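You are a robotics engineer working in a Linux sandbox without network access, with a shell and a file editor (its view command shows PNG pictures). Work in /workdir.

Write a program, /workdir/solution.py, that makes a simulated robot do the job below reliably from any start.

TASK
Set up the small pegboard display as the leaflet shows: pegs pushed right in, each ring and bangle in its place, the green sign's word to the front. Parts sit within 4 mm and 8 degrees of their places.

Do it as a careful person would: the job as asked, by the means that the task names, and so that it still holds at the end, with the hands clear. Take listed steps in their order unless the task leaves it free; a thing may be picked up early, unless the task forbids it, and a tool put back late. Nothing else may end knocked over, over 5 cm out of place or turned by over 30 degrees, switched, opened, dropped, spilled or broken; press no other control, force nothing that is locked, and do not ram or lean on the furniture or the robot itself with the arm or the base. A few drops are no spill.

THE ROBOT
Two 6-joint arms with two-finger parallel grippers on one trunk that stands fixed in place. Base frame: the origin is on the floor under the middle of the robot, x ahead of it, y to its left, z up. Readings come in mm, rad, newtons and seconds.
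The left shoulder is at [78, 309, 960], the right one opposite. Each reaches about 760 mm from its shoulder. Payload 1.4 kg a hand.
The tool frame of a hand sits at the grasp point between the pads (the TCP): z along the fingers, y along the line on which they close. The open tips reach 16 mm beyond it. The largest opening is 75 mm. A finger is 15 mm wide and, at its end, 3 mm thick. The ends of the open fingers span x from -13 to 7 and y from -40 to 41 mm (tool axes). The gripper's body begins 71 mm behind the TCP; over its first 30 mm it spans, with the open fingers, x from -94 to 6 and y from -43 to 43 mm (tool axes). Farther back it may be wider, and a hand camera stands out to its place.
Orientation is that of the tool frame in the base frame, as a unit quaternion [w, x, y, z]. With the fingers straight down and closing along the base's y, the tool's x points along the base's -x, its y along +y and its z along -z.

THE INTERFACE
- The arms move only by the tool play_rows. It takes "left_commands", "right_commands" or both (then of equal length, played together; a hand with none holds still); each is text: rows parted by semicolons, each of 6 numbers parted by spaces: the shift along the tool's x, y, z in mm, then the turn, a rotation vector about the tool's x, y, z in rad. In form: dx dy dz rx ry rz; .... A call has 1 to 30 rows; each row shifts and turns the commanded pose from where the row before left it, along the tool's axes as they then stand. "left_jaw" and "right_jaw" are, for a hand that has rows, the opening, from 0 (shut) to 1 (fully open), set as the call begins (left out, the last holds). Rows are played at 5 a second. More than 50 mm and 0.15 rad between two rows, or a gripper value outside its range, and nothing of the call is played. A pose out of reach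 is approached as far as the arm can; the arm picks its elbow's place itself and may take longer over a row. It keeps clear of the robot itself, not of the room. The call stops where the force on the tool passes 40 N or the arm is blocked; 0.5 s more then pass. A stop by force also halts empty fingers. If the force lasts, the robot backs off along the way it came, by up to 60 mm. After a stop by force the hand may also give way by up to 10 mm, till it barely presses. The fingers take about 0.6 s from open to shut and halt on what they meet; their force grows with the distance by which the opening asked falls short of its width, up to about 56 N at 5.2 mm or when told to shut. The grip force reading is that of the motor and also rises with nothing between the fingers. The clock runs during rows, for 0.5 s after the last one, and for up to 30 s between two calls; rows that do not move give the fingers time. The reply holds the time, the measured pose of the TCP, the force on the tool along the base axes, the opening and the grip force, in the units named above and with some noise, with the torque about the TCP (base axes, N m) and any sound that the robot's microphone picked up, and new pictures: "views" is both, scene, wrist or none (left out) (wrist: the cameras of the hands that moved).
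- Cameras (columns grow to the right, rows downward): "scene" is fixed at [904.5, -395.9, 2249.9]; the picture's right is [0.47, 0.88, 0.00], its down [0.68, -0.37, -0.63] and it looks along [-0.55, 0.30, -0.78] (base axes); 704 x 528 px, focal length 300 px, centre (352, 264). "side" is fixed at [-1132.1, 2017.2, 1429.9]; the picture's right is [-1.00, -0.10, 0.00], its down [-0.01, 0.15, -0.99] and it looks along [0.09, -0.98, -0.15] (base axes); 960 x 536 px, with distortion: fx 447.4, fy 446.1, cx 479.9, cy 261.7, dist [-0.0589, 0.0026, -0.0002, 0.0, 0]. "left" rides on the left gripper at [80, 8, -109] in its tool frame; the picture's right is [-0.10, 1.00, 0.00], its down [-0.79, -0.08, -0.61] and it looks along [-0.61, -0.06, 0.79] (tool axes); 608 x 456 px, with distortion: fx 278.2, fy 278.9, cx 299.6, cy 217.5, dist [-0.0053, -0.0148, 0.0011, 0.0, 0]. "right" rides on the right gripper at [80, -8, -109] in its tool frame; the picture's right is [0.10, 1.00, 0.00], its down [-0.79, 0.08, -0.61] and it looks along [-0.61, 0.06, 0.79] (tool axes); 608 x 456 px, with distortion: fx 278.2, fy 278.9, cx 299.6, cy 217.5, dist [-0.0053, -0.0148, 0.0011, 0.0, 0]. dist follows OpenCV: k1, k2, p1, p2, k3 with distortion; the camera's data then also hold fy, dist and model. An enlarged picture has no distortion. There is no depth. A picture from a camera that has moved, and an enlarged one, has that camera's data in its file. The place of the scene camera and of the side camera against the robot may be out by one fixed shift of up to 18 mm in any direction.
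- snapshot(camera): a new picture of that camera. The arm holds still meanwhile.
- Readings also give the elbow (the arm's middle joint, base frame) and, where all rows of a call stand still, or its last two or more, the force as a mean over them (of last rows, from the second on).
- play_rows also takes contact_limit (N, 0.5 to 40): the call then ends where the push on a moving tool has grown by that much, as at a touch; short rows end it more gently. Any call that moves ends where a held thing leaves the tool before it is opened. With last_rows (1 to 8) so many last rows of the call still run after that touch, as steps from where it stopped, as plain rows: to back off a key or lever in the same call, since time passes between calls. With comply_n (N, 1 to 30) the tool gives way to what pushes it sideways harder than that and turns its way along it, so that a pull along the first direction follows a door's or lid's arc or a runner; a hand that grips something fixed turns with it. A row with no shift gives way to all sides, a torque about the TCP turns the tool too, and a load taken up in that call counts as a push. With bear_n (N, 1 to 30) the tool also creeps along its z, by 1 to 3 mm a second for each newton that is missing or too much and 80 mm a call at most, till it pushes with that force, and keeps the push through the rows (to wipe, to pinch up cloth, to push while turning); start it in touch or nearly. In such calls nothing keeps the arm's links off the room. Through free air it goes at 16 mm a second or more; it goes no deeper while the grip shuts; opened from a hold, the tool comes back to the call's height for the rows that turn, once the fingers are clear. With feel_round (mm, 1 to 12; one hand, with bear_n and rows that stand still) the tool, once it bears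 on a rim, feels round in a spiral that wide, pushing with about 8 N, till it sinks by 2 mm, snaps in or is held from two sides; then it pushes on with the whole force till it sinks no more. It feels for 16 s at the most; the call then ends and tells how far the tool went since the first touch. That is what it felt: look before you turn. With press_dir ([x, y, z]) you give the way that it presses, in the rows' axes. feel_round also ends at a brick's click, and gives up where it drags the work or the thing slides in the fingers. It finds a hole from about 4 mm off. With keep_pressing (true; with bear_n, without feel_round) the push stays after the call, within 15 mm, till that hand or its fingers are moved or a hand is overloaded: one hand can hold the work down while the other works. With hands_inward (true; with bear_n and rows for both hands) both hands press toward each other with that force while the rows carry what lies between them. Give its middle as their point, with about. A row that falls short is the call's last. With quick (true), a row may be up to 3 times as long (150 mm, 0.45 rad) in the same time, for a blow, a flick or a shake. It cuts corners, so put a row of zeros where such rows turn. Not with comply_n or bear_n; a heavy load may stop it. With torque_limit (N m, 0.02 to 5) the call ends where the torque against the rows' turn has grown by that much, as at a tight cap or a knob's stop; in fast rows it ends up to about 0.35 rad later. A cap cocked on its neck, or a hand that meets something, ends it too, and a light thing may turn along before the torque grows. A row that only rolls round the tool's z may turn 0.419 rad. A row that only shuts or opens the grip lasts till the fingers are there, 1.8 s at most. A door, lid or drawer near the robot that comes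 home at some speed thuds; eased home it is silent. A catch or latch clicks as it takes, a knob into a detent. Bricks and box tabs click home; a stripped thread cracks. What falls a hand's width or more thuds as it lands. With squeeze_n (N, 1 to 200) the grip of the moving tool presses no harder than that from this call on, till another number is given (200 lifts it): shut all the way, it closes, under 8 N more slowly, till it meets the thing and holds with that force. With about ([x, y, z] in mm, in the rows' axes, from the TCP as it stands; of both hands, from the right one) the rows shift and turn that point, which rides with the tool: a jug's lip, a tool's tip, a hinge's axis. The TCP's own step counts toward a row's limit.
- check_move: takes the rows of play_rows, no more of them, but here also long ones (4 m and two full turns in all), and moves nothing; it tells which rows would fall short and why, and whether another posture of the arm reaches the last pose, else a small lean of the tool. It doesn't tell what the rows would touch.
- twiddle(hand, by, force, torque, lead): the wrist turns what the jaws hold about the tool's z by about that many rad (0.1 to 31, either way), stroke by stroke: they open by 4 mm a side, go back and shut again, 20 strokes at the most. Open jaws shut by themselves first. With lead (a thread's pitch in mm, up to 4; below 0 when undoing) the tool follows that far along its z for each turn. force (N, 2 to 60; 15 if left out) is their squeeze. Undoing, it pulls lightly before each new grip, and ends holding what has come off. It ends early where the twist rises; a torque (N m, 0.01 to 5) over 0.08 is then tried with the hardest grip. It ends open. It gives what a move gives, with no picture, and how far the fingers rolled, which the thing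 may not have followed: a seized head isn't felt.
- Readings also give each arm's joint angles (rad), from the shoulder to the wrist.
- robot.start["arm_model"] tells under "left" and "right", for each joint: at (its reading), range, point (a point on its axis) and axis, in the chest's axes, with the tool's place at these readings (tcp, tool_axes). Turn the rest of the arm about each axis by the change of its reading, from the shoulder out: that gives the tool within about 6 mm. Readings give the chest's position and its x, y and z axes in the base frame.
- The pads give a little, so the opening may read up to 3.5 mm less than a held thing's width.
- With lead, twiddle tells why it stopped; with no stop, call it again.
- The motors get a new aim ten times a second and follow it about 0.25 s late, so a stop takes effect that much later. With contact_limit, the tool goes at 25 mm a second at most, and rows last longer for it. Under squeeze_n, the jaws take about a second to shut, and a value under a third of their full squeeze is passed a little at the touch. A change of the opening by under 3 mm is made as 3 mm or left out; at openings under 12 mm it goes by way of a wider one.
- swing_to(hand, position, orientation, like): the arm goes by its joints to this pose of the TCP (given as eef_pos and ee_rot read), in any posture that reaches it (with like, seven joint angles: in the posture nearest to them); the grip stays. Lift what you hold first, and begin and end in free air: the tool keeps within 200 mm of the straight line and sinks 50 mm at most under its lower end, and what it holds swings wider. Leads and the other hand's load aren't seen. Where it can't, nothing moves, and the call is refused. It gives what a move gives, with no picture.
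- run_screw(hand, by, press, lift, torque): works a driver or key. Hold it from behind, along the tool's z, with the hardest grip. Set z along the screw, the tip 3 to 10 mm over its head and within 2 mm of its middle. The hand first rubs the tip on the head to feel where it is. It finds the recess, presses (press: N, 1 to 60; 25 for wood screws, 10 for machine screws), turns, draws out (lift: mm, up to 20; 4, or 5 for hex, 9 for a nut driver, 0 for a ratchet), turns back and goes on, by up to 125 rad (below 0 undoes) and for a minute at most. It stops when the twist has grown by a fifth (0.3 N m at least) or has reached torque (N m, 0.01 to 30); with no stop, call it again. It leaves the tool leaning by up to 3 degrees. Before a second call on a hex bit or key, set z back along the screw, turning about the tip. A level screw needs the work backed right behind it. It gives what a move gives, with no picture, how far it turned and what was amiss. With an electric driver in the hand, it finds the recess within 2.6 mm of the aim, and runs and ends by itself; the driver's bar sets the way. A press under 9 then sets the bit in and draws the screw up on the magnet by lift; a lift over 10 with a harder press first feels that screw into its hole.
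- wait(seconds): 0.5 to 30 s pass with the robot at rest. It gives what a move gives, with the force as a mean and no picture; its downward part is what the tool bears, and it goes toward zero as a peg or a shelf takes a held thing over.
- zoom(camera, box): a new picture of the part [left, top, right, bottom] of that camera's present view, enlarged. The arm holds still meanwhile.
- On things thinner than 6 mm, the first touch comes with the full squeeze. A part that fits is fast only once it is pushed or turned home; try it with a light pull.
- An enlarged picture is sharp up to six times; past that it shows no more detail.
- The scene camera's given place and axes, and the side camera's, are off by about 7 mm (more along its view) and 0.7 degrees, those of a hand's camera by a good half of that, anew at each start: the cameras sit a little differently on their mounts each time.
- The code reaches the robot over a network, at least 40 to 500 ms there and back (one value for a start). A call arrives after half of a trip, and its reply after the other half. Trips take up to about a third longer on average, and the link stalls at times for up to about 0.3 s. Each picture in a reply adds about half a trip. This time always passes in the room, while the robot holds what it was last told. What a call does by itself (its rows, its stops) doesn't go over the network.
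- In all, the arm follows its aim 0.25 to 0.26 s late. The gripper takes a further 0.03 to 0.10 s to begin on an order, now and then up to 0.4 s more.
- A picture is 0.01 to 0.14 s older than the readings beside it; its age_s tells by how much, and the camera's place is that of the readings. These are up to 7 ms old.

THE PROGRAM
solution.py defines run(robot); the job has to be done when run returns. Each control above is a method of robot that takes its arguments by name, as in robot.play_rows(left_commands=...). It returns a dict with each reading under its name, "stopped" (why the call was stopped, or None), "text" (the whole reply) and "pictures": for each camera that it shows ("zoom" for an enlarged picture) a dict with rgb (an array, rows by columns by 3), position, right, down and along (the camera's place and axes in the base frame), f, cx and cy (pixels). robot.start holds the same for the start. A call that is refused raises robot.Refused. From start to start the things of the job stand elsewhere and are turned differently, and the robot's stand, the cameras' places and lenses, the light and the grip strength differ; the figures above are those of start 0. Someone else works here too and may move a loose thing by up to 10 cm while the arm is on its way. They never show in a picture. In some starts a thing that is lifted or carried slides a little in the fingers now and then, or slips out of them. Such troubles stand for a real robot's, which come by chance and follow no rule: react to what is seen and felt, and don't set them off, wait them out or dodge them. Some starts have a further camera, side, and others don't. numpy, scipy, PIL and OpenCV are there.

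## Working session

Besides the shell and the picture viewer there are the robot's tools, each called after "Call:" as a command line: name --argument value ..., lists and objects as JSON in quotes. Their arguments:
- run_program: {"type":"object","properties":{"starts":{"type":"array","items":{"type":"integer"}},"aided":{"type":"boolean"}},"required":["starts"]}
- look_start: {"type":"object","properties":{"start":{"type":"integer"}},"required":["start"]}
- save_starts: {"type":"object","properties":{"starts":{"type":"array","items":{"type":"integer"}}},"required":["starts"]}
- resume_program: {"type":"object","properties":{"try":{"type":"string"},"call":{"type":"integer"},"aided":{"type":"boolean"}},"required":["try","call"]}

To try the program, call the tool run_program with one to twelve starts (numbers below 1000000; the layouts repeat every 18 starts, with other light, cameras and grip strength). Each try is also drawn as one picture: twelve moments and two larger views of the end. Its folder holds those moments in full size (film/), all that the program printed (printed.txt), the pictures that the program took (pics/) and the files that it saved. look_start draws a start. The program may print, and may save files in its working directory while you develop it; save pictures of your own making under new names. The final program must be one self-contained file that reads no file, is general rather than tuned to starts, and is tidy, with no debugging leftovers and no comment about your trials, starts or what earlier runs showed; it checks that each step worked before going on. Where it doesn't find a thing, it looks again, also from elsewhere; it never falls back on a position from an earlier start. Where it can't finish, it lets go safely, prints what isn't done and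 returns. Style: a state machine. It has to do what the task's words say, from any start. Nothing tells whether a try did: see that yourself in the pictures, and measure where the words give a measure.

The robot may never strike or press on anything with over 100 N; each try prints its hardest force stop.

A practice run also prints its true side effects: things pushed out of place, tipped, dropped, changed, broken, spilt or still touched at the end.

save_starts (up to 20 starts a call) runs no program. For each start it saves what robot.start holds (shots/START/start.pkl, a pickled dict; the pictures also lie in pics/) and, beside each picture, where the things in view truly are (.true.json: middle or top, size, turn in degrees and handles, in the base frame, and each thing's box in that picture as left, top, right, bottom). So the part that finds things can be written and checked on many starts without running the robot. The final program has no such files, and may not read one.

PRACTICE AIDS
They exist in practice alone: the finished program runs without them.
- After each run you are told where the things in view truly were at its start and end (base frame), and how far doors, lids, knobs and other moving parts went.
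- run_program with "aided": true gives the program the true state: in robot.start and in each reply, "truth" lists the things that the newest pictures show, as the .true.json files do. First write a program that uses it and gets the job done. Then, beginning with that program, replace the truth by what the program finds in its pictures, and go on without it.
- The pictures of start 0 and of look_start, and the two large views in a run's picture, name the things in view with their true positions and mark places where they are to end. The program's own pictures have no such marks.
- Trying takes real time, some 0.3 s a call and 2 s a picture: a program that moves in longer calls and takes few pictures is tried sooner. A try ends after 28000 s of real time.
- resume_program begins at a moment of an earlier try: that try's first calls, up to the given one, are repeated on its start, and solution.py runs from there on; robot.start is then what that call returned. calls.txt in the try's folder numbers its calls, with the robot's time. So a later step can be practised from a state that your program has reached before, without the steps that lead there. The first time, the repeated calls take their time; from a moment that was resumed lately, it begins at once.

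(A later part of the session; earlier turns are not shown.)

```bash
cd /workdir; sed -n 275,492p dev/plan.py
```

```text
    T = thing.pose if T is None else T
    if thing.kind == "peg":
        place = np.maximum(T[:3, 3], [-np.inf, -np.inf, TABLE + 9.5])
        return Station(moved(turn("z", np.degrees(np.arctan2(T[1, 2], T[0, 2]))) @ LYING, place), [20 * UP, 55 * UP])
    if thing.kind == "board":
        return Station(T @ thing.likes(), [42 * UP, 52 * UP], [(0, 0, 34), (0, 10, 50)])
    return Station(T @ thing.likes(), [20 * UP, 60 * UP])


def resting(thing, T):
    """The station at which a thing is set down at T."""
    station = lying(thing, T)
    if not thing.righting or thing.kind not in LEANS:
        return station
    rims = [(shift(np.sign(a) * thing.shape.r[0], 0, thing.shape.z[0]), a) for a in LEANS[thing.kind]]
    return Station([station.poses @ rim @ turn("y", a) @ inv(rim) for rim, a in rims], station.way)


def side_of(T):
    """1 if the display at T is turned so that the left arm reaches along its top, -1 if the right arm does."""
    return 1 if yaw_of(T) > -14 else -1


def destination(thing, T, board):
    """The station of a thing's place T in a display whose board has the given pose."""
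    front, up = -board[:3, 0], board[:3, 2]
    if thing.kind == "board":
        tilt = T @ shift(z=-82) @ turn("x", -3 * side_of(T)) @ turn("y", -10) @ shift(z=117) @ inv(T)
        return Station(T, [38 * up, 50 * up + 25 * front], [(0, 0, 32), (10, 20, 42)], tilt=tilt)
    if thing.kind == "sign":
        tilt = T @ shift(z=-4) @ turn("y", -13) @ shift(z=22) @ inv(T)
        return Station(T, [20 * up, 28 * up + 20 * front], [(0, 0, 20), (10, 6, 30)], tilt=tilt)
    poses, costs = T @ thing.likes(5 if thing.holder or thing.kind == "ring" else 15), 0.0
    if thing.kind == "ring" and T[2, 3] < TABLE + 50:
        return Station(T @ thing.likes(), [26 * UP, 60 * UP], [(0, 0, 34), (0, 0, 60)], bend=0.85)
    if thing.kind == "ring":
        # The ring comes from the middle of the shelf, where no peg hides the cone from the camera.
        inward = board[:3, 1] * np.sign((SHELF_PLACE - inv(board) @ T)[1, 3])
        return Station(poses, [23.5 * up, 25 * up + 32 * front + 22 * inward], BACK, bend=0.85)
    if thing.family == "bangle":
        # A peg droops in its hole, and so does what hangs on it.
        poses = shift(*T[:3, 3] - UP) @ pose(rot(-0.05 * board[:3, 1])) @ shift(*-T[:3, 3]) @ poses
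        poses = np.vstack([poses, poses @ turn("x", 180)])
    if thing.kind == "shelf":
        # A level hand is hard to come by, so the shelf may come down with its front edge a little higher.
        tilts, edge = np.array([0, 3, 6]), pose(board[:3, :3], T[:3, 3] - 25 * front)
        poses, costs = np.vstack([edge @ turn("y", a) @ inv(edge) @ poses for a in tilts]), np.repeat(tilts / 10, 2)
    way = {"peg": [(22, 0), (36, 14)], "shelf": [(0, 14), (14, 45)], "cone": [(0, 9), (32, 11)],
           "bangle": [(0, 9), (52, 10)]}[thing.family]
    return Station(poses, [a * front + b * up for a, b in way], BACK, costs, bend=0.85)


def picking(bench, thing):
    """The grips for taking a thing from the bench; a cone that has its ring on is only taken by its base."""
    return [g for g in GRIPS[thing.family] if g.picks and (g.places or len(bench.riders(thing)) == 1)]


def source(bench, thing):
    """The station from which a thing is taken, and the grips for that."""
    if thing.toppled:
        return lying(thing), RIGHTING[thing.family]
    if thing.carrier is None:
        return lying(thing), picking(bench, thing)
    # The pads level a shelf that droops.
    T = pose(bench.board.pose[:3, :3], thing.pose[:3, 3] + UP) if thing.kind == "shelf" else thing.pose
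    station = destination(thing, T, bench.board.pose)
    return station, [g for g in GRIPS[thing.family] if g.places or station.on_bench]


def stretch(q):
    """Cost of a nearly straight elbow, with which small moves turn out badly."""
    return 5 * np.maximum(1.05 - q[..., 2], 0) + 1.2 * np.maximum(1.35 - q[..., 2], 0)


def rate(arm, grips, station, solids, ease=0.0):
    """Cost of each grip (rows) at each pose of a station (columns); infinite where it cannot be used.

    With an ease of 1 no margins are left."""
    tools = station.poses[None] @ np.array([g.pose for g in grips])[:, None]
    costs = np.full(tools.shape[:2], np.inf)
    index = np.argwhere(arm.room(arm.solve(tools)) > 0.03 * (1 - ease))
    if not len(index):
        return costs
    tools = tools[tuple(index.T)]
    stops = station.stops(tools)
    q = arm.solve(stops)
    room = arm.room(q).min(0) + 0.035 * ease
    screens = [PLATFORM] + [solid for solid in solids if type(solid) is Box and solid.half.max() > 115]
    blind = hidden((stops[1] @ arm.mount)[:, :3, 3], station.poses[index[:, 1], :3, 3] + [-15, 0, 8], screens)
    good = (room > 0.02) & (np.abs(q - q[0]).max((0, 2)) < 0.75) & (q[0, :, 2] > station.bend - 0.25 * ease ** 2)
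    for opening in {g.opening for g in grips}:
        alike = np.flatnonzero(good & (np.array([g.opening for g in grips])[index[:, 0]] == opening))
        for chosen in (alike[k:k + 120] for k in range(0, len(alike), 120)):
            free = arm.clearance(q[:, chosen], solids, opening, np.zeros((0, 4))) + 2.5 * ease
            tight = 2.5 / np.maximum(free[0] + 1.5, 0.1) + 4 / np.maximum(free[1:].min(0) + 1.5, 0.1)
            cost = 0.08 / room[chosen] + tight + 0.15 * np.abs(q[0, chosen, 5]) + stretch(q[0, chosen]) + blind[chosen]
            costs[tuple(index[chosen].T)] = np.where(free.min(0) > 0.5, cost, np.inf)
    return costs + station.costs + np.array([g.cost for g in grips])[:, None]


# ---------------------------------------------------------------- from hand to hand

def ball_gap(a, r, b, s):
    """Least distance between two sets of spheres (..., n, 3)."""
    square = (a ** 2).sum(-1)[..., None] + (b ** 2).sum(-1)[..., None, :] - 2 * a @ np.swapaxes(b, -1, -2)
    return (np.sqrt(np.maximum(square, 0)) - r[:, None] - s).min((-1, -2))


def hands_gap(gap, other_gap, other):
    """Least distance between two hands with these openings; other is the second one's pose in the first one's frame."""
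    a, b = hand_balls(gap), hand_balls(other_gap)
    return ball_gap(a[:, :3], a[:, 3], apply(other, b[:, :3]), b[:, 3])


def easy_postures(arm):
    """Joint angles with much room that have the tool over the middle of the bench."""
    q = np.random.default_rng(0).uniform(LOW + 0.25, HIGH - 0.25, (600000, 6)) * [0.6, 1, 1, 1, 1, 1]
    p = np.vstack([forward(arm.base, part)[:, :3, 3].copy() for part in np.split(q, 60)])
    q = q[np.all((p > [250, -170, 860]) & (p < [480, 170, 1080]), 1)]
    return q[arm.room(q) > 0.2]


def upright_postures(arm, grip, ys):
    """Joint angles that hold the board upright over the bench."""
    poses = [moved(turn("z", yaw), [x, y, z]) for x in range(320, 600, 40) for y in ys for z in (915, 945)
             for yaw in range(0, 360, 10)]
    q = arm.solve(np.array(poses) @ grip.pose)
    return q[arm.room(q) > 0.1]


def meeting(giver, first, second, thing, solids):
    """The best way for the other hand to take a thing by the second grip: cost, the giver's posture, the thing's like."""
    taker, best = giver.other, (np.inf, None, None)
    mine, theirs = hand_balls(first.opening), hand_balls(second.opening)
    postures = upright_postures(giver, first, range(-160, 161, 40)) if thing.kind == "board" else giver.postures
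    tools = forward(giver.base, postures)
    for like in thing.likes()[::2 if thing.kind == "peg" else 1]:
        rel = inv(first.pose) @ like @ second.pose
        moments = [(first.width, second.opening, rel @ shift(z=-d)) for d in (0, 12, 25, 55)]
        moments += [(first.opening, second.width, shift(z=d) @ rel) for d in (0, 12, 25, 55)]
        apart = min(hands_gap(*moment) for moment in moments)
        if apart < 2.5:
            continue
        stops = np.array([tools @ rel, tools @ rel @ shift(z=-55)])
        q = taker.solve(stops)
        room = np.minimum(taker.room(q).min(0), giver.room(giver.solve(tools @ shift(z=-55))))
        cost = 0.15 / np.maximum(room, 1e-3) + 8 / apart + (tools[:, 2, 3] - 860) / 300 + np.abs(tools[:, 0, 3] - 380) / 300
        order = np.argsort(cost)[:150]
        order = order[(room[order] > 0.1) & (cost[order] < best[0])]
        if not len(order):
            continue
        load = thing.balls(inv(first.pose))
        free = np.minimum(giver.clearance(postures[order], solids, first.opening, load),
                          taker.clearance(q[:, order], solids, second.opening, load[:0]).min(0))
        a, r = arm_balls(giver.base, postures[order], mine)
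        b, s = arm_balls(taker.base, q[0, order], theirs)
        n = len(LINKS)
        free = np.minimum(free, np.minimum(ball_gap(a[:, :n], r[:n], b, s), ball_gap(a, r, b[:, :n], s[:n])) - 15)
        if np.any(free > 22):
            k = order[np.argmax(free > 22)]
            best = (cost[k], postures[k], like)
    return best


# ---------------------------------------------------------------- planning a transfer

class Transfer:
    """Ways to bring a thing to a station: directly, from hand to hand, or by setting it down in between.

    The solids are those of the moment; later are those that will be there when it goes on from a rest."""

    def __init__(self, bench, arms, thing, goal, later=None, ease=0.0, final=True):
        self.bench, self.arms, self.thing, self.goal, self.ease, self.final = bench, arms, thing, goal, ease, final
        self.solids = bench.solids(thing)
        self.later = self.solids if later is None else later
        self.known = {}

    def placing(self, arm, grips):
        fit = [[g.places or self.goal.on_bench] for g in grips]
        return np.where(fit, rate(arm, [g.shut() for g in grips], self.goal, self.later, self.ease), np.inf)

    def handing(self, arm, grip):
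        """The best handover to a grip that places the thing: cost, the giver's posture, the taker's grip, its like."""
        seconds = [g for g in GRIPS[self.thing.family] if (self.thing.righting if g.picks else self.final)]
        if arm not in self.known:
            self.known[arm] = self.placing(arm.other, seconds).min(1) + self.wear(arm.other, seconds) if seconds else []
        costs, best = self.known[arm], (np.inf, None, None, None)
        for k in np.argsort(costs):
            if costs[k] + 1.5 < best[0]:
                cost, posture, like = meeting(arm, grip, seconds[k], self.thing, self.later)
                if cost + costs[k] < best[0]:
                    best = (cost + costs[k], posture, seconds[k], like)
        return best

    def wear(self, arm, grips):
        """Grips that have been tried on the thing give way to others."""
        return np.array([0.5 * self.thing.tried[arm, grip] for grip in grips])

    def onward(self, arm, grips, spent):
        """Cost of finishing from each grip without setting the thing down; hopeless ones are left out."""
        costs = self.placing(arm, grips).min(1)
        for k in np.argsort(spent):
            if np.isinf(costs[k]) and spent[k] + 3 < np.min(spent + costs):
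                costs[k] = self.handing(arm, grips[k])[0] + 1
        return costs

    def going_on(self, poses, solids):
        """For each of some poses on the bench: the cost of taking the thing up there, and that of also mounting it."""
        stations, grips = [lying(self.thing, T) for T in poses], picking(self.bench, self.thing)
        station = Station([s.poses for s in stations], stations[0].way, stations[0].hovers)
        picks = [rate(arm, grips, station, solids).reshape(len(grips), len(poses), -1).min(2) for arm in self.arms]
        whole = [costs + self.onward(arm, grips, costs.min(1))[:, None] for arm, costs in zip(self.arms, picks)]
        return np.min(picks, (0, 1)), np.min(whole, (0, 1))

    def by_rest(self, keep_out=None):
        """The transfer to a free place on the bench; each place has the cost of going on from there.

        A place from which it cannot go on, or at which it cannot stay, may still bring it nearer to a good one.
```

```bash
cd /workdir; sed -n 1,400p dev/job.py
```

```text
from act import *
from collections import Counter
from contextlib import suppress
from enum import Enum, auto
from itertools import product
#BEGIN


# ---------------------------------------------------------------- the job

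SURVEY = {
    "right": [[-0.34, -0.23, 2.52, 0.54, 0.75, 1.67], [0.59, 0.58, 1.29, 0.74, 1.14, 1.46],
              [1.01, 0.34, 1.33, 1.12, 1.49, 0.37], [0.29, 0.54, 1.17, 1.2, 1.81, -0.19],
              [0.88, 0.69, 0.84, 1.11, 1.96, -1.36], [0.56, 0.32, 1.38, 1.26, 2.06, -1.69],
              [1.35, -0.16, 2.02, 1.26, 2.31, -1.6], [1.34, -0.8, 2.34, 0.92, 2.13, -1.59],
              [1.1, 0.21, 2.22, 0.79, 2.3, -1.15], [1.24, 0.33, 2.3, -0.3, 2.42, -1.72],
              [0.72, 0.09, 2.54, -0.3, 2.03, -1.58], [0.4, -0.3, 2.2, 0.6, 1.57, 0.0]],
    "left": [[0.39, -0.24, 2.05, 0.85, 2.32, -1.57], [0.22, 0.09, 1.68, 1.29, 2.26, -1.71],
             [-0.62, 0.72, 0.9, 0.99, 1.86, -1.77], [-0.85, 0.55, 1.0, 1.27, 1.69, 0.12],
             [-0.16, 0.28, 1.16, 1.33, 1.53, 0.3], [-1.4, 0.34, 1.31, 1.33, 1.03, 1.41],
             [-0.87, 0.57, 1.12, 0.8, 1.27, 1.72], [-1.3, 0.21, 1.67, 1.27, 0.93, 1.53],
             [-1.12, 0.48, 2.11, -0.05, 0.72, 1.59], [-1.4, 0.1, 2.35, -0.2, 1.0, 1.3],
             [-1.32, -0.5, 2.25, 1.13, 0.77, 1.6], [-0.7, -0.5, 2.0, 0.9, 1.57, 0.0]]}
# Until the bench has been seen, the arms keep out of where low things, the board and the leaflet may stand.
UNSEEN = [Box(shift(665, 0, 750), (535, 1000, 50)), Box(shift(515, 325, 845), (315, 175, 145)),
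          Box(shift(885, 0, 840), (315, 1000, 140))]
PATIENCE = 8
# The cost of putting a ring on a mounted cone from which on that is rather done on the bench.
AWKWARD = 4.0
# For things that are lowered into place: the heights (mm) at which they are centred, and the push (N) that seats them.
DESCENTS = {"shelf": ((6, 1.5, -1), 0), "ring": ((19, 9, 1.5), 2), "cone": ((7, 2.5, -0.5), 1), "bangle": ((3, 0), 0)}
# The pegs droop, which brings what stands on them forward; so it is nudged toward the board (mm) before it is let go.
NUDGES = {"shelf": 3.5, "cone": 2.0}
# By how many millimetres and degrees a thing may be off at the first go.
LIMITS = {"peg": (2.0, 6.5), "ring": (2.8, 5.5), "cone": (3.2, 4.5), "bangle": (2.6, 6.5)}


def parked(arm):
    return np.array([0.6 * arm.sign, -0.6, 1.9, 1.2, np.pi / 2, 0])


class Goal:
    """Where a thing is to go: its final pose on another thing, or a pose at which it rests on the bench."""

    def __init__(self, thing, host, local):
        self.thing, self.host, self.local, self.final = thing, host, local, host is not None
        self.placed, self.done, self.early, self.allowance = False, False, False, np.zeros(3)
        self.picks = self.rests = self.misses = self.pushes = 0

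    @property
    def place(self):
        return self.local if self.host is None else self.host.pose @ self.local

    def station(self, board):
        return destination(self.thing, self.place, board) if self.final else lying(self.thing, self.place)

    def aim(self, tool):
        """The shift off its place with which the thing is let go, in the axes of what it goes on.

        A bangle tends toward the side of the camera."""
        if not self.final:
            return np.zeros(3)
        R = self.host.pose[:3, :3]
        if self.thing.family == "bangle":
            return R @ (self.allowance * [1, 1, 0] + [0.7, -1.6 * R[:, 1] @ tool[:3, 0], 0])
        return R @ [1.0 * (self.thing.kind == "shelf"), 0, 0]

    def misfit(self):
        """Distance (mm) and angle (degrees) of the thing from its place."""
        off = inv(self.place) @ self.thing.pose
        if isinstance(self.thing.shape, Turned):
            angle = np.degrees(np.arccos(min(abs(off[2, 2]) if self.thing.shape.bore else off[2, 2], 1)))
        else:
            angle = min(np.degrees(np.linalg.norm(log((off @ like)[:3, :3]))) for like in self.thing.likes())
        return np.linalg.norm(off[:3, 3]), angle

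    def wants_push(self, at_end):
        """Whether a peg stands proud, or a cone is due to be pushed back from where it has crept on the sloping shelf."""
        if self.thing.kind == "peg":
            return self.pushes < 2 and (self.thing.local - self.local)[0, 3] < -1.6
        return self.thing.kind == "cone" and at_end and not self.pushes

    def sits(self, leniency):
        """Whether the thing is in its place; with a leniency of 1 the limits are nearly those of the task."""
        limits = np.array(LIMITS.get(self.thing.family, (2.8, 6.5)))
        return bool(np.all(self.misfit() < limits + min(leniency, 1) * ((3.8, 7.8) - limits)))


def leaflet(bench):
    """The steps of the leaflet in their order."""
    board = bench.board
    return ([Goal(board, bench.foot, SEAT)]
            + [Goal(peg, board, peg_place(hole)) for peg, hole in zip(bench.all("peg"), PEG_HOLES)]
            + [Goal(bench.shelf, board, SHELF_PLACE)]
            + [Goal(cone, bench.shelf, recess) for cone, recess in zip(bench.all("cone"), RECESSES)]
            + [Goal(ring, cone, RING_PLACE) for ring, cone in zip(bench.all("ring"), bench.all("cone"))]
            + [Goal(bangle, board, bangle_place(bangle.kind)) for bangle in bench.all("bangle")]
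            + [Goal(bench.sign, board, SIGN_PLACE)])


class State(Enum):
    SURVEY = auto()
    PREPARE = auto()
    SLIDE = auto()
    CHOOSE = auto()
    PICK = auto()
    CARRY = auto()
    HAND_OVER = auto()
    PLACE = auto()
    PRESS = auto()
    CHECK = auto()
    RECOVER = auto()
    SEARCH = auto()
    INSPECT = auto()
    TIDY = auto()
    FINISH = auto()


class Job:
    """The state machine. Each state is the method of its name and returns the next state."""

    def __init__(self, robot):
        self.arms = left, right = [Arm(robot, "left"), Arm(robot, "right")]
        left.other, right.other = right, left
        self.bench, self.steps, self.untidy = None, [], []
        self.step = self.goal = self.like = self.meeting = self.viewer = self.trouble = self.missing = None
        self.corners, self.course, self.aside, self.prepared, self.inspected, self.slides = None, [], None, False, False, 0
        self.exits, self.troubles, self.visits = {left: [], right: []}, Counter(), Counter()

    def run(self, state=State.SURVEY):
        while state is not None:
            state = self.enter(state)

    def enter(self, state):
        self.visits[self.step] += 1
        if self.visits[self.step] > 15 * PATIENCE:
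            state = State.FINISH
        try:
            return getattr(self, state.name.lower())()
        except Trouble as trouble:
            print("%s: %s" % (state.name.lower(), trouble))
            self.trouble = trouble
            return None if state is State.FINISH else State.RECOVER

    # ------------------------------------------------------------ helpers of the states

    def withdraw(self, arm):
        """Backs out of a tight place by the way that was noted on coming in."""
        exits, self.exits[arm] = self.exits[arm], []
        for T, then in zip(exits, exits[1:] + exits[-1:]):
            move(arm, T)
            if len(arm.load) and np.linalg.norm((then - T)[:2, 3]) > 10:
                arm.settle(T, (0, 0, 10), 1.5, 10.0, tries=5)

    def park(self, arm):
        self.withdraw(arm)
        if np.abs(arm.q - parked(arm)).max() > 0.15:
            arm.go(parked(arm), self.bench.solids())

    def travel(self, arm, goal):
        """Takes an arm, with what it holds, by a free way to a pose or posture."""
        held = next((t for t in self.bench.things if t.holder is arm), None)
        self.withdraw(arm)
        if not any(t.holder is arm.other for t in self.bench.things):
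            self.park(arm.other)
        if held is self.bench.board or (held and len(self.bench.riders(held)) > 1):
            arm.go(goal, self.bench.solids(), 20.0, upright=held.local[:3, 2])
        else:
            arm.go(goal, self.bench.solids(), 35.0)

    def stand_by(self, arm):
        """Takes the board that an arm holds out of the way."""
        q = upright_postures(arm, self.bench.board.held_by(), [340 * arm.sign])
        if len(q):
            self.travel(arm, q[np.argmax(np.minimum(100 * arm.room(q), arm.clearance(q, self.bench.solids())))])

    def planned_board(self):
        """The pose that the board has or will have in the foot."""
        if self.bench.board.carrier is self.bench.foot:
            return self.bench.board.pose
        return (standing(self.corners[-1]) if self.corners else self.bench.foot.pose) @ SEAT

    def step_of(self, thing):
        return next(step for step in self.steps if step.thing is thing)

    def transfer(self, ease=0.0):
        """The planner for the thing in turn; if that is only being moved aside, it plans ahead for its real turn."""
        if self.aside is None:
            return Transfer(self.bench, self.arms, self.step.thing, self.step.station(self.planned_board()), ease=ease)
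        return self.ahead(self.step.thing, ease)

    def ahead(self, thing, ease):
        """The planner for a thing at the time when all that goes before it in the leaflet is mounted."""
        bench, B = self.bench, self.planned_board()
        F = B @ inv(SEAT)
        feet = [F] if bench.board.carrier is bench.foot else [F, drifted(F)]
        T = dict(display(bench, F))[thing]
        return Transfer(bench, self.arms, thing, destination(thing, T, B), later(bench, feet, thing), ease)

    def early_ring(self, step):
        """The step of a cone's ring if that has yet to go on, and no hand could well do so on the shelf."""
        ring = next((s for s in self.steps if s.thing.kind == "ring" and s.host is step.thing and not s.done), None)
        if ring is not None and not ring.early:
            cost = self.ahead(ring.thing, 1.0 * step.done).least_cost()
            ring.early = np.isinf(cost) if step.done else cost > AWKWARD
        return ring if ring is not None and ring.early else None

    def approach(self, arm, thing, grip, station, like):
        """Brings the open hand round a thing, looking at it on the way; tells whether it had stayed in its place."""
        self.withdraw(arm)
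        arm.escape(self.bench.solids())
        arm.grip(grip.opening, rows=2)
        seen = thing is self.missing
        for hover in (1, 0):
            before, stops = thing.pose, station().backed(station().poses[like] @ grip.pose)
            if hover:
                self.travel(arm, stops[hover])
                viewer = self.watcher(arm, thing, before, -0.2) if thing is self.bench.board else arm
            else:
                move(arm, stops[hover])
            self.exits[arm] = list(stops[1:])
            shows = (track if hover else sight)(self.bench, thing, [picture(viewer, around(thing, 40 if hover else 15))])
            seen = seen or shows
            if shows is False or not (hover or seen):
                raise Lost(thing)
            if np.linalg.norm(thing.pose[:3, 3] - before[:3, 3]) > 7:
                return False
        tool = station().poses[like] @ grip.pose
        self.exits[arm] = list(station().backed(tool))
        back = unit(self.exits[arm][0][:3, 3] - tool[:3, 3])
        thing.missed.append(tool)
        if thing.kind == "foot":
            close_in(arm, moved(tool, 8 * back), back)
            move(arm, tool, 4.0, learn=0)
        else:
            close_in(arm, tool, back)
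        return True

    def point_at(self, thing, station, grips):
        """Brings an empty hand before a mounted thing that is to be pushed; returns the arm and the grip for that."""
        costs = np.array([rate(arm, grips, station, self.bench.solids(thing), 0.7) for arm in self.arms])
        if np.isinf(costs.min()):
            raise Trouble("no hand gets at the %s" % thing.kind)
        side, way, like = np.unravel_index(costs.argmin(), costs.shape)
        arm, hovers = self.arms[side], list(station.backed(station.poses[like] @ grips[way].pose))
        self.withdraw(arm)
        arm.grip(grips[way].opening, rows=4)
        self.travel(arm, hovers[1])
        self.exits[arm] = hovers
        return arm, grips[way]

    def inspect_hand(self, thing):
        """Measures how a thing sits in the hand. The board is too near the hand's camera for that."""
        view = picture(thing.holder, around(thing, 10))
        if not holds(thing.holder, thing.grip):
            raise Lost(thing)
        if thing is not self.bench.board:
            track(self.bench, thing, [view])
        bear(self.bench, thing)

    def view_from(self, point, direction, distance, screens):
        """Brings the camera of an empty hand to see a point from about a direction, or else another; returns that arm."""
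        free = [arm for arm in self.arms if not any(t.holder is arm for t in self.bench.things)]
        free.sort(key=lambda arm: np.linalg.norm(arm.base[:3, 3] - point - distance * unit(direction)))
        for hiding, angle, arm in product((screens, []), (0, -1, 1, -2, 2), free):
            q = vantage(arm, point, rot(angle * UP) @ direction, distance, self.bench.solids(), hiding)
            if q is not None:
                self.travel(arm, q)
                return arm
        raise Trouble("no camera gets the view that is needed")

    def watcher(self, arm, thing, T, slant=0.4):
        """Brings the other hand's camera to face the board or the sign at T, which an arm's own camera sees only edge-on."""
        other, tall = arm.other, thing is self.bench.board
        front = T[:3, 0] * np.sign(T[:3, 0] @ (other.base - T)[:3, 3])
        direction = front + slant * other.sign * np.cross(front, UP) + (0.5 if tall else 0.1) * UP
        q = vantage(other, apply(T, (0, 0, -60 if tall else -30)), direction, 290.0, self.bench.solids(), [])
        if q is None:
            raise Trouble("the other hand cannot see the %s" % thing.kind)
        self.withdraw(other)
        other.go(q, self.bench.solids())
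        return other

    def observe(self, viewer, goal, again=False):
        """Measures a thing near its place and the thing that it goes on, both in one picture; tells whether it shows."""
        thing, host, bench = goal.thing, goal.host, self.bench
        points = np.vstack([around(thing, 8), apply(goal.place, CORNERS * (thing.shape.half + 8))])
        if host is bench.board:
            span = [9, 135, 90] if thing is bench.sign else [9, 55, 55]
            points = np.vstack([points, apply(host.pose, CORNERS * span + goal.local[:3, 3] * [0, 1, 1])])
        if host in bench.riders(bench.shelf):
            points = np.vstack([points, around(bench.shelf, 4)])
        view = picture(viewer, points)
        if thing.holder and not holds(thing.holder, thing.grip):
            raise Lost(thing)
        for bearer in (bench.board, bench.shelf):
            if host in bench.riders(bearer)[1:]:
                track(bench, bearer, [view])
        # From above, and past the ring in the hand, a cone shows only that it is there, not how it stands.
        topped = thing.kind == "ring" and thing.holder and host is not None
        if host is not None and not (topped and again):
            local = host.local
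            if track(bench, host, [view]) is False:
                raise Lost(host)
            host.local = local if topped and host.carrier else host.local
        shows = track(bench, thing, [view])
        if thing.holder and shows is False and (goal.final or thing.failures < 2):
            raise Lost(thing)
        return shows

    # ------------------------------------------------------------ the states

    def survey(self):
        left, right = self.arms
        rounds, views = self.troubles[None], []
        if not rounds:
            left.follow([left.q - [0, 0.3, 0, 0, 0, 0]])
        left.go(parked(left), UNSEEN)
        for arm in (right, left):
            for q in SURVEY[arm.name]:
                # Each further round looks from somewhat other places.
                others = q + np.random.default_rng(rounds).normal(0, 0.12 * (rounds > 0), (40, 6))
                good = (arm.clearance(others, UNSEEN) > 15) & (arm.room(others) > 0.1) & (arm.apart(others) > 50)
                arm.go(others[good.argmax()] if good.any() else q, UNSEEN)
                views.append(picture(arm))
            arm.go(parked(arm), UNSEEN)
        calibrate(views)
        balance(views)
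        things = [Thing(kind, T) for kind, T in inventory(views)]
        missing = Counter({kind: COUNTS.get(kind, 1) for kind in KINDS}) - Counter(t.kind for t in things)
        if missing:
            raise Trouble("not seen: " + ", ".join(missing))
        self.bench = Bench(things, views)
        self.steps = leaflet(self.bench)
        for arm in self.arms:
            arm.postures = easy_postures(arm)
        return State.PREPARE

    def prepare(self):
        """Gets the foot to where the arms reach all of the display, and fetches what the display would shut in."""
        bench, here = self.bench, spot_of(self.bench.foot.pose)
        self.step, self.aside = self.steps[0], None
        for lead in self.arms[::side_of(bench.foot.pose) if self.slides else 1]:
            if self.corners is None:
                self.corners = foot_plan(bench, lead, 0.6 + 0.2 * self.slides)
        if self.corners is None:
            raise Trouble("there is no place for the foot at which the arms reach all of the display")
        while self.corners and np.all(np.abs(spot_gap(here, self.corners[0])) < np.array([5, 7, 2]) * (1 + self.slides / 10)):
            self.corners.pop(0)
        # Where the mat has no room to clear all of the way at once, it is cleared leg by leg.
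        self.course, cramped = [here], any(step.picks > 3 for step in self.steps[1:])
        for corner in self.corners[:1] if cramped else self.corners:
            self.course += list(sweep(self.course[-1], corner)[1:])
        gaps = rim_gaps([self.course[2:] or self.course])
        blocking = [s for s in self.steps[1:] if len(self.course) > 2 and gaps(s.thing.solids())[0] < (4 if s.picks else 8)]
        F, keep_out = self.planned_board() @ inv(SEAT), [Box(S, FOOT.half + 10) for S in standing(self.course[::-2])]
        for step in sorted(self.steps[1:], key=lambda s: (s not in blocking, -s.thing.shape.half.max())):
            if step in blocking or (step.picks < 2 and taking(bench, self.arms, F, step.thing) > SHUT_IN):
                if Transfer(bench, self.arms, step.thing, None, ease=0.5).can_take():
                    self.step, self.aside = step, keep_out
                    return State.PICK
        self.prepared = not self.corners
        return State.CHOOSE if self.prepared else State.SLIDE

    def slide(self):
        bench, foot = self.bench, self.bench.foot
        self.slides += 1
        arm, grip, n = stroke(bench, self.arms, self.course)
        corners, self.corners = self.corners, None
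        if arm is None or self.slides > 3 * PATIENCE:
            raise Trouble("no hand can slide the foot")
        if self.approach(arm, foot, grip, lambda: Station(foot.pose, [0 * UP]), 0):
            arm.grip(0)
            if holds(arm, grip):
                drag(arm, foot, grip, self.course[:n])
            unload(arm)
            arm.grip(grip.opening)
            self.exits[arm] = [moved(arm.pose, d) for d in ABOVE]
            self.withdraw(arm)
            if not track(bench, foot, [picture(arm)]):
                raise Lost(foot)
            # The plan holds as long as the foot gets on along its course.
            offs = [np.abs(spot_gap(spot_of(foot.pose), spot) / (15, 15, 8)) for spot in self.course[:n]]
            k = int(np.argmin(np.linalg.norm(offs, axis=1)))
            if k and offs[k].max() < 1:
                passed = [any(np.allclose(spot_gap(c, spot), 0) for spot in self.course[:k + 2]) for c in corners[:-1]]
                self.corners = corners[sum(passed):]
        return State.PREPARE

    def choose(self):
        if not self.prepared:
            return State.PREPARE
        self.step, self.aside = next((s for s in self.steps if not s.done), None), None
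        if self.step is not None and self.step.placed:
            return State.CHECK
        # Once the bangles hang, the parts under them are out of reach.
        if not self.untidy and (self.step is None or self.step.thing is self.bench.all("bangle")[0]):
            if not self.inspected:
                return State.INSPECT
            self.untidy = [step for step in self.steps if step.done and step.wants_push(self.step is None)]
```

```bash
cd /workdir; sed -n 400,790p dev/job.py
```

```text
            self.untidy = [step for step in self.steps if step.done and step.wants_push(self.step is None)]
        if self.untidy:
            return State.TIDY
        if self.step is None:
            return State.FINISH
        thing = self.step.thing
        riders = [t for t in self.bench.riders(thing)[1:] if t.kind != "ring"]
        if riders and thing is self.bench.board:
            return State.FINISH
        if thing.kind == "ring" and not thing.holder and self.early_ring(self.step_of(self.step.host)):
            riders = [self.step.host]
        if riders:
            self.step, self.aside = self.step_of(riders[-1]), []
        return State.CARRY if self.step.thing.holder else State.PICK

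    def pick(self):
        detours = self.step.rests if self.aside is None else self.step.picks
        bench, thing, plan = self.bench, self.step.thing, self.transfer(min(self.troubles[self.step] / 2 + detours / 3, 1))
        self.step.picks += 1
        thing.visited.append(thing.pose[:3, 3])
        best = plan.pick() if self.aside is None else (np.inf, None, None, None)
        if np.isfinite(best[0]) and self.early_ring(self.step):
            self.step = self.early_ring(self.step)
            return State.CHECK if self.step.placed else State.PICK
        if np.isinf(best[0]) or thing.missed:
            best = min(best, plan.by_rest(self.aside).pick(), key=lambda choice: choice[0])
        arm, grip, like = best[1:]
        if arm is None:
            raise Lost(thing, "no hand can take the %s")
        if not self.approach(arm, thing, grip, lambda: source(bench, thing)[0], like):
            return State.PICK
        station = source(bench, thing)[0]
        arm.grip(0, grip.squeeze)
        if not holds(arm, grip):
            arm.grip(grip.opening)
            raise Lost(thing)
        attach(bench, thing, station.poses[like], arm, grip)
        thing.missed.pop()
        self.step.placed = self.step.done = False
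        self.exits[arm] = [moved(arm.pose, d) for d in station.way]
        self.withdraw(arm)
        return State.CARRY

    def carry(self):
        """Measures how the thing sits in the hand and decides how it gets on from there."""
        thing, plan = self.step.thing, self.transfer(min(0.7 + self.troubles[self.step] / 4, 1.2))
        arm = thing.holder
        self.inspect_hand(thing)
        due = self.aside is None and self.prepared and not self.early_ring(self.step)
        # After two failures with this grip, the thing is set down and taken anew if that can be done.
        state = due and (thing.failures < 2 or thing is self.bench.board) and self.way_on(plan)
        if not state and thing is self.bench.board:
            self.prepared, self.corners, self.troubles[self.step] = False, None, self.troubles[self.step] + 1
            self.stand_by(arm)
            return State.PREPARE if self.troubles[self.step] < PATIENCE else State.FINISH
        state = state or self.way_on(plan.by_rest(self.aside)) or (due and self.way_on(plan))
        if not state:
            raise Trouble("the %s cannot be set down" % thing.kind)
        return state

    def way_on(self, plan):
        """The state that takes the held thing on to the goal of a transfer, if there is one."""
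        thing = plan.thing
        costs = plan.placing(thing.holder, [thing.held_by()])[0]
        if np.isfinite(costs.min()):
            like = int(costs.argmin())
            self.goal, self.like = (self.step, like) if plan.final else (Goal(thing, None, plan.goal.poses[like]), 0)
            return State.PLACE
        cost, *self.meeting = plan.handing(thing.holder, thing.held_by())
        return State.HAND_OVER if np.isfinite(cost) else None

    def hand_over(self):
        bench, thing, (posture, grip, like) = self.bench, self.step.thing, self.meeting
        giver, taker = thing.holder, thing.holder.other
        self.travel(giver, posture)
        self.inspect_hand(thing)
        tool = thing.pose @ like @ grip.pose
        taker.grip(grip.opening, rows=2)
        self.travel(taker, tool @ shift(z=-55))
        self.exits[taker] = [tool @ shift(z=-55)]
        if thing is not bench.board and not track(bench, thing, [picture(taker, around(thing, 10))]):
            raise Lost(thing)
        tool = thing.pose @ like @ grip.pose
        close_in(taker, tool, -tool[:3, 2], 1.0)
        taker.grip(0)
        if not holds(taker, grip):
            taker.grip(grip.opening)
            raise Trouble("the other hand misses the %s" % thing.kind)
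        opening, self.exits[taker] = thing.grip.opening, []
        attach(bench, thing, thing.pose @ like, taker, grip)
        unload(giver)
        taker.rest()
        giver.grip(opening)
        self.exits[giver] = [giver.pose @ shift(z=-55)]
        self.park(giver)
        return State.CARRY

    def place(self):
        bench, goal, thing = self.bench, self.goal, self.goal.thing
        arm = thing.holder

        def station():
            return goal.station(self.planned_board())

        def stops():
            return [moved(station().poses[self.like] @ inv(thing.local), d) for d in station().way]

        self.travel(arm, stops()[1])
        viewer = self.watcher(arm, thing, goal.place) if goal.final and thing.kind in ("board", "sign") else arm
        planned = thing.local
        self.observe(viewer, goal)
        if differ(planned, thing.local, 10, 10):
            raise Trouble("the %s has shifted in the hand" % thing.kind)
        self.exits[arm], first, misses = stops()[1:], goal.place, []
        move(arm, stops()[0])
        for _ in range(3):
            self.observe(viewer, goal, True)
            if differ(first, goal.place, 9, 180):
                raise Trouble("the place of the %s has moved" % thing.kind)
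            if np.linalg.norm(thing.pose[:3, 3] - (stops()[0] @ thing.local)[:3, 3]) < 4.0:
                break
            misses.append(arm.settle(stops()[0], thing.local[:3, 3], 1.5, 30.0))
            if len(misses) > 1 and min(misses) > 6 and not goal.final:
                raise Trouble("something is in the way of the %s" % thing.kind)
        self.exits[arm] = stops()
        place = moved(station().poses[self.like], goal.aim(arm.pose))
        if goal.final and thing is bench.board:
            seat_board(arm, thing, place)
            self.sink_board(arm, viewer, goal)
        elif goal.final and thing is bench.sign:
            seat_sign(arm, thing, place)
            self.centre_sign(arm, viewer, goal)
        elif goal.final and thing.kind == "peg":
            seat_peg(bench, arm, thing, lambda: station().poses[self.like])
        else:
            lower(arm, thing, place, *DESCENTS[thing.family] if goal.final else ())
        if goal.final and thing.kind in NUDGES:
            move(arm, moved(place @ inv(thing.local), NUDGES[thing.kind] * bench.board.pose[:3, 0] - UP), 3.0, learn=0)
        unload(arm)
        arm.rest()
        if thing.kind in LEANS and not goal.final:
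            thing.put(shift(*apply(thing.pose, thing.shape.z[0] * UP)[:2], TABLE - thing.shape.z[0]))
        else:
            thing.put(goal.place if goal.final and thing.kind != "peg" else thing.pose, goal.host)
        goal.placed, self.inspected, self.viewer = True, False, viewer
        self.exits[arm] = list(station().backed(arm.pose))
        arm.grip(thing.grip.opening)
        if goal.final and thing.kind == "peg":
            return State.PRESS
        self.withdraw(arm)
        if goal.final:
            return State.CHECK
        self.viewer = None
        self.step.rests += self.aside is None
        if self.observe(arm, goal) is False:
            raise Lost(thing)
        return State.CHOOSE

    def press(self):
        """Pushes a peg right in, with the hand that has just had it if there is one."""
        bench, step, arm = self.bench, self.step, self.viewer
        if arm is None or not self.exits[arm]:
            arm = self.point_at(step.thing, step.station(bench.board.pose), PRESSING)[0]
            self.observe(arm, step)
        press_peg(bench, arm, step.thing, step.place, min(1.5 * step.misses, 4))
        step.thing.put(step.place, step.host)
        self.withdraw(arm)
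        self.viewer, self.inspected = arm, False
        return State.CHECK

    def sink_board(self, arm, viewer, goal):
        """Sees to it that the board is so deep in the slot that it can be let go."""
        board, foot = goal.thing, goal.host
        for last in (False, False, True):
            if (board.pose - goal.place)[2, 3] < 20:
                # A board that is in the slot has drawn the foot along.
                foot.put(standing(spot_of(board.pose @ inv(SEAT))))
            self.observe(viewer, goal)
            height = (board.pose - goal.place)[2, 3]
            if last or not 4 < height < 24:
                break
            rock_down(arm, board, goal.place)
        if differ(board.pose, goal.place, 13, 4):
            raise Trouble("the board has not gone into the slot")

    def centre_sign(self, arm, viewer, goal):
        """Slides the sign along the board's edge to the middle and presses it down."""
        sign = goal.thing
        for _ in range(3):
            self.observe(viewer, goal)
            off = (inv(goal.place) @ sign.pose)[:3, 3]
            if off[2] > 7:
                raise Trouble("the sign does not straddle the board")
            if abs(off[1]) < 1.0:
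                break
            axes = goal.place[:3, :3].T
            arm.settle(moved(goal.place @ inv(sign.local), UP), sign.local[:3, 3], 0.7, 40.0, axes * [[0.3], [1], [0.3]], 6)
        arm.forces = {"press": (sign.local[:3, 3], -3 * UP)}
        arm.rest()

    def check(self):
        """Measures whether a thing that has been let go sits in its place.

        Cones and rings show that only from the front, and a lean toward the camera only in a second look from aside."""
        step, thing, viewer, self.viewer = self.step, self.step.thing, self.viewer, None
        side, stacked = (-1) ** self.troubles[step], thing.kind in ("cone", "ring")
        if viewer is None or stacked or not self.observe(viewer, step):
            if not self.observe(self.facing(step, 0.5 * side), step):
                raise Lost(thing)
        if stacked and not step.sits(step.misses / 4):
            self.observe(self.facing(step, -1.2 * side), step)
        step.done = step.sits(step.misses / 4) or step.misses >= 6
        for seated in [s for s in self.steps if s.thing.kind == "cone" and s.done and s.sits(1)]:
            # The recess tells better than the picture how a cone stands in it.
            seated.thing.put(seated.place @ shift(NUDGES["cone"] / 2), seated.host)
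        return State.CHOOSE if step.done else self.redo(step)

    def facing(self, step, slant):
        """Brings a camera in front of the place of a step; returns its arm."""
        point = apply(step.place, -36 * UP * (step.thing.kind == "peg"))
        direction = self.planned_board()[:3, :3] @ (-1, slant, 0.6 + 0.25 * (self.troubles[step] // 2))
        return self.view_from(point, direction, 220.0, self.bench.screens(step.thing, step.host))

    def redo(self, step):
        print("the %s is off by %.1f mm and %.0f degrees" % (step.thing.kind, *step.misfit()))
        self.step, step.done, step.misses = step, False, step.misses + 1
        step.placed = step.thing.kind == "peg" and step.misfit()[0] < 13
        step.allowance = np.clip(step.allowance - 0.6 * (inv(step.host.pose) @ step.thing.pose - step.local)[:3, 3], -3, 3)
        return State.PRESS if step.placed else State.CHOOSE

    def inspect(self):
        """Measures all mounted parts with both cameras at once; those that seem amiss are checked again."""
        bench, board, seen = self.bench, self.bench.board, {}
        self.step = None
        for arm in self.arms:
            self.park(arm)
        for arm in self.arms:
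            direction = board.pose[:3, :3] @ (-1, 0.55 * arm.sign, 0.4)
            q = vantage(arm, apply(board.pose, (-30, 0, 15)), direction, 290.0, bench.solids(), TRUNK + [PLATFORM])
            if q is not None:
                arm.go(q, bench.solids())
                if not track(bench, board, [picture(arm, around(board, 10))]):
                    raise Lost(board)
                seen[arm] = board.pose
        for step in [s for s in self.steps[1:] if s.done and seen]:
            for thing in [step.host] * (step.thing.kind == "ring") + [step.thing]:
                if step.thing.kind != "cone":
                    views = [picture(arm, around(thing, 14)).corrected(board.pose @ inv(B)) for arm, B in seen.items()]
                    shows = track(bench, thing, views)
            if shows is False or not step.sits(0.6):
                step.done, step.misses = False, max(step.misses, 3)
        self.inspected = True
        return State.CHOOSE

    def tidy(self):
        """Pushes the next thing that stands too far forward toward the board; a cone takes the shelf along."""
        bench = self.bench
        step = self.step = self.untidy.pop(0)
        step.pushes += 1
        if step.thing.kind == "peg":
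            step.misses = max(step.misses, 1)
            return State.PRESS
        arm, grip = self.point_at(step.thing, Station(step.place, [11 * step.place[:3, 0]], BACK), SHOVING)
        if not self.observe(arm, self.step_of(bench.shelf)):
            raise Lost(bench.shelf)
        move(arm, self.exits[arm][0])
        self.inspected = False
        gap = 1 + (SHELF_PLACE - bench.shelf.local)[0, 3]
        shove(arm, step.place @ grip.pose, (10 + gap) * step.place[:3, 0])
        bench.shelf.local = moved(bench.shelf.local, [gap, 0, 0])
        step.thing.put(step.place @ shift(1.5), step.host)
        self.withdraw(arm)
        return State.CHOOSE

    def recover(self):
        """Backs out, and goes on from where things now are."""
        self.troubles[self.step] += 1
        if self.troubles[self.step] > PATIENCE:
            return State.FINISH
        if self.bench is None:
            return State.SURVEY
        for thing in [t for t in self.bench.things if t.holder]:
            arm, thing.failures = thing.holder, thing.failures + 1
            if self.goal is not None and self.goal.thing is thing and not self.goal.final:
                thing.visited += [self.goal.place[:3, 3]] * 2
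            arm.forces.pop("press", None)
            arm.rest(2)
            if not holds(arm, thing.grip):
                self.let_go(thing)
                step, self.trouble = self.step_of(thing), Lost(thing)
                if step.misfit()[0] < 20:
                    thing.put(step.place, step.host)
                    step.placed = True
        for arm in self.arms:
            self.withdraw(arm)
        self.viewer = None
        if self.bench.board.holder and differ(self.bench.foot.pose, standing(self.course[-1]), 12, 4):
            self.prepared, self.corners = False, None
        if isinstance(self.trouble, Lost) and not self.trouble.thing.holder:
            self.missing = self.trouble.thing
            return State.SEARCH
        return self.resume()

    def resume(self):
        return State.CARRY if self.step and self.step.thing.holder else State.CHOOSE

    def search(self):
        """Looks for a missing thing: at its place if it was mounted, round about, and then all over the bench."""
        bench, self.untidy, self.inspected = self.bench, [], False
        thing = bench.board if self.missing is bench.board.carrier else self.missing
        if thing.carrier is not None and self.still_mounted(thing):
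            return self.resume()
        here = np.r_[thing.pose[:2, 3], TABLE + KINDS[thing.kind][2][0][1]]
        rise, distance = (0.4, 330.0) if thing is bench.board else (1.0, 260.0)
        near = tuple(here[[0, 0, 1, 1]] + np.array([-1, 1, -1, 1]) * (130 + thing.shape.half.max()))
        close = [(here, direction) for direction in ((-0.3, 0, rise), (-0.6, -0.7, rise), (-0.6, 0.7, rise))]
        wide = [(np.array([x, y, TABLE]), (-0.3, -y / 600, 1)) for y in (-330, -110, 110, 330) for x in (300, 600)]
        views = []
        for area, lookouts in ((near, close), (BENCH, wide)):
            for point, direction in lookouts:
                with suppress(Trouble):
                    views.append(picture(self.view_from(point, direction, distance, bench.screens(thing))))
            if views and relocate(bench, thing, views, area):
                break
        else:
            raise Lost(thing)
        for step in self.steps:
            if step.thing is thing and thing.carrier is None:
                step.placed = step.done = False
        if thing is bench.foot and bench.board.carrier is not thing:
            self.prepared, self.corners = False, None
        self.missing = next((t for t in bench.riders(thing)[1:] if thing.carrier is None and not track(bench, t, views)), None)
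        if self.missing is None:
            self.missing = thing
            return self.resume()
        return State.SEARCH

    def still_mounted(self, thing):
        """Looks from the front whether a thing is at its place after all."""
        bench = self.bench
        bearers = [t for t in (bench.board, bench.shelf, *bench.all("cone")) if thing in bench.riders(t)[1:]]
        for side in (0.1, -0.6, 0.6):
            with suppress(Trouble):
                direction = self.planned_board()[:3, :3] @ (-1, side, 0.5)
                arm = self.view_from(thing.pose[:3, 3], direction, 290.0, bench.screens(thing, *bearers))
                shows = [track(bench, t, [picture(arm, around(t, 25))]) for t in bearers + [thing]]
                if shows[-1]:
                    return True
        return False

    def finish(self):
        """Sets down whatever is still held, takes the hands away and tells what is left undone."""
        for thing in [t for t in (self.bench.things if self.bench else []) if t.holder]:
            self.let_go(thing)
        for arm in self.arms if self.bench else []:
            with suppress(Trouble):
                self.park(arm)
        for step in self.steps:
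            if not (step.done and step.sits(1)):
                print("not done: the %s is not in its place" % step.thing.kind)

    def let_go(self, thing):
        """Opens the hand that has had a thing; unless it is empty, that is done at a free place on the bench."""
        arm = thing.holder
        if arm.gap > 3:
            with suppress(Trouble):
                self.put_down(thing)
        thing.put(thing.pose)
        unload(arm)
        arm.grip(thing.grip.opening)

    def put_down(self, thing):
        bench, arm = self.bench, thing.holder
        places = [bench.racked] if thing is bench.board else free_spots(thing, bench.solids(), bench.foot.pose)
        rests = Station([T @ thing.likes() for T in places], [42 * UP])
        costs = rate(arm, [thing.held_by()], rests, bench.solids(), 1.2)[0]
        if np.isfinite(costs.min(initial=np.inf)):
            self.travel(arm, moved(rests.poses[costs.argmin()] @ inv(thing.local), 42 * UP))
            lower(arm, thing, rests.poses[costs.argmin()])
            self.exits[arm] = list(rests.backed(arm.pose))


def run(robot):
    Job(robot).run()
```

```bash
cd /workdir; cat tmp/dry.py; cat tmp/ed.py; cat tmp/full.sh
```

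```text
"dry run: ideal fake robot, perfect perception"
from ow import *
import job,act,core,traceback
from job import *
def send(s,commands,**o):
    COUNT[0]+=1
    commands=np.clip(commands,LOW+.004,HIGH-.004)
    s.rows(commands); q=commands[-1]; before=s.read
    r=q-s.bias-s.effort(q)/STIFFNESS; d=r-s.read; s.read=s.read+np.sign(d)*np.maximum(np.abs(d)-BAND,0)
    s.way=np.clip(s.way+(s.read-before)/.003,-1,1)
    if 'jaw' in o: s.gap=o['jaw']
    return True
COUNT=[0,0]
Arm.send=send
class Pic:
    def corrected(s,by): return s
def pic(arm,points=None): COUNT[1]+=1; return Pic()
for m in(job,act): m.picture=pic; m.sight=m.track=lambda *a,**k:True
def holds(arm,grip): arm.gap=grip.width; return True
job.holds=act.holds=holds
job.seat_peg=lambda bench,arm,peg,place: move(arm,place()@shift(z=-3)@inv(peg.local))
_un=job.unload
def unl(a): J.last=a.q[2]; _un(a)
job.unload=unl
_lc=Transfer.least_cost
def lc(s):
    c=_lc(s); J.me.log.append('{%.1f}'%c); return c
Transfer.least_cost=lc
class J(Job):
    def sink_board(s,*a): pass
    def search(s): return s.resume()
    def __init__(s,L):
        b,A,_=world(L%18); arms=iter(A); job.Arm=lambda r,n:next(arms); Job.__init__(s,None); job.Arm=Arm
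        J.me=s; s.L=L; s.bench=b; s.steps=leaflet(b); s.log=[]; s.rnd=np.random.default_rng(L)
        for a in A: a.base=shift(*s.rnd.normal(0,4,3)*(L>17))@a.base
        for a in s.arms: a.read=a.to_read(parked(a)); a.command=forward(a.stand,a.read)
    def enter(s,state):
        t=time.time()
        try: n=getattr(s,state.name.lower())()
        except Trouble as e:
            s.log.append('TROUBLE %s %s: %s @%s'%(state.name,s.step and s.step.thing.kind,e,[f.name for f in traceback.extract_tb(e.__traceback__)][1:])); pickle.dump((s.__dict__,state),open('dry%d.pkl'%s.L,'wb'))
            if s.step is None: return None
            th=s.step.thing
            s.trouble=e
            if s.troubles[s.step]<3: return State.RECOVER
            if s.aside is not None or state in(State.PREPARE,State.SLIDE): return None
            for a in s.arms: unload(a); s.exits[a]=[]; a.read=a.to_read(parked(a)); a.command=forward(a.stand,a.read)
            th.put(s.step.place,s.step.host); s.step.done=True; return State.CHOOSE
        th=s.step.thing if s.step else None; r=s.rnd.uniform(-1,1,6)
        if state in(State.PICK,State.HAND_OVER) and th.holder:
            k={'bangle':(2,.6,2,2.5,2.5,1),'peg':(1,.3,1,2,4,0)}.get(th.family,(1.5,.3,1.5,1,2,1))*r
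            th.local=pose(rot(np.radians(k[3:])),k[:3])@th.local
        if state is State.PLACE and th.kind=='board' and s.goal.final: s.bench.foot.put(s.bench.foot.pose@shift(-8+5*r[0],(6+5*r[1])*side_of(s.bench.foot.pose))@turn("z",(1.2+1.5*r[2])*side_of(s.bench.foot.pose)))
        if state is State.SLIDE: s.bench.foot.put(s.bench.foot.pose@shift(3*r[0],3*r[1])@turn('z',r[2]))
        if state is State.PLACE and s.goal.final and th.kind in('ring','cone','sign','board'): s.log.append('q%.1f'%s.last)
        if state is State.PICK and th.holder: s.log.append('| %s%s:%s%d'%('~' if s.aside is not None else '',th.kind,th.holder.name[0],(GRIPS[th.family]+RIGHTING.get(th.family,[])).index(th.grip)))
        if state is State.HAND_OVER: s.log.append('>')
        if state is State.SLIDE: s.log.append('slide%s'%spot_of(s.bench.foot.pose).round().tolist())
        if state is State.PLACE and not s.goal.final: s.log.append('rest%s'%th.pose[:2,3].round().astype(int).tolist())
        if time.time()-t>15: s.log.append('(%s %.0fs)'%(state.name,time.time()-t))
        if len(s.log)>150: return None
        return n
for L in map(int,sys.argv[1:]):
    t0=time.time(); COUNT[:]=0,0; j=J(L)
    try: j.run(State.PREPARE)
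    except Exception: traceback.print_exc()
    import re
    print('L%d'%L,re.sub(r'\| peg:\w+ > ','',' '.join(j.log)).replace('TROUBLE','\n   TROUBLE').replace(', ',',').replace('.0','').replace('| ','').replace(' rest',''),COUNT,'%.0fs %dMB'%(time.time()-t0,__import__('resource').getrusage(0).ru_maxrss/1000),flush=True)
def sub(f,*pairs):
    p='/workdir/dev/'+f; s=open(p).read()
    for a,b in zip(pairs[::2],pairs[1::2]):
        assert s.count(a)==1,(s.count(a),a)
        s=s.replace(a,b)
    open(p,'w').write(s)
def cut(f,a,b,new):
    p='/workdir/dev/'+f; s=open(p).read(); i=s.index(a); j=s.index(b,i+1) if b else len(s)
    open(p,'w').write(s[:i]+new+s[j:])
#!/bin/bash
# usage: full.sh 'stop expression'
cat > /workdir/solution.py <<EOT
import sys; sys.path.insert(0,'/workdir/dev')
from dbg import *
def run(robot):
    begin(robot,lambda j,s: $1)
EOT
```

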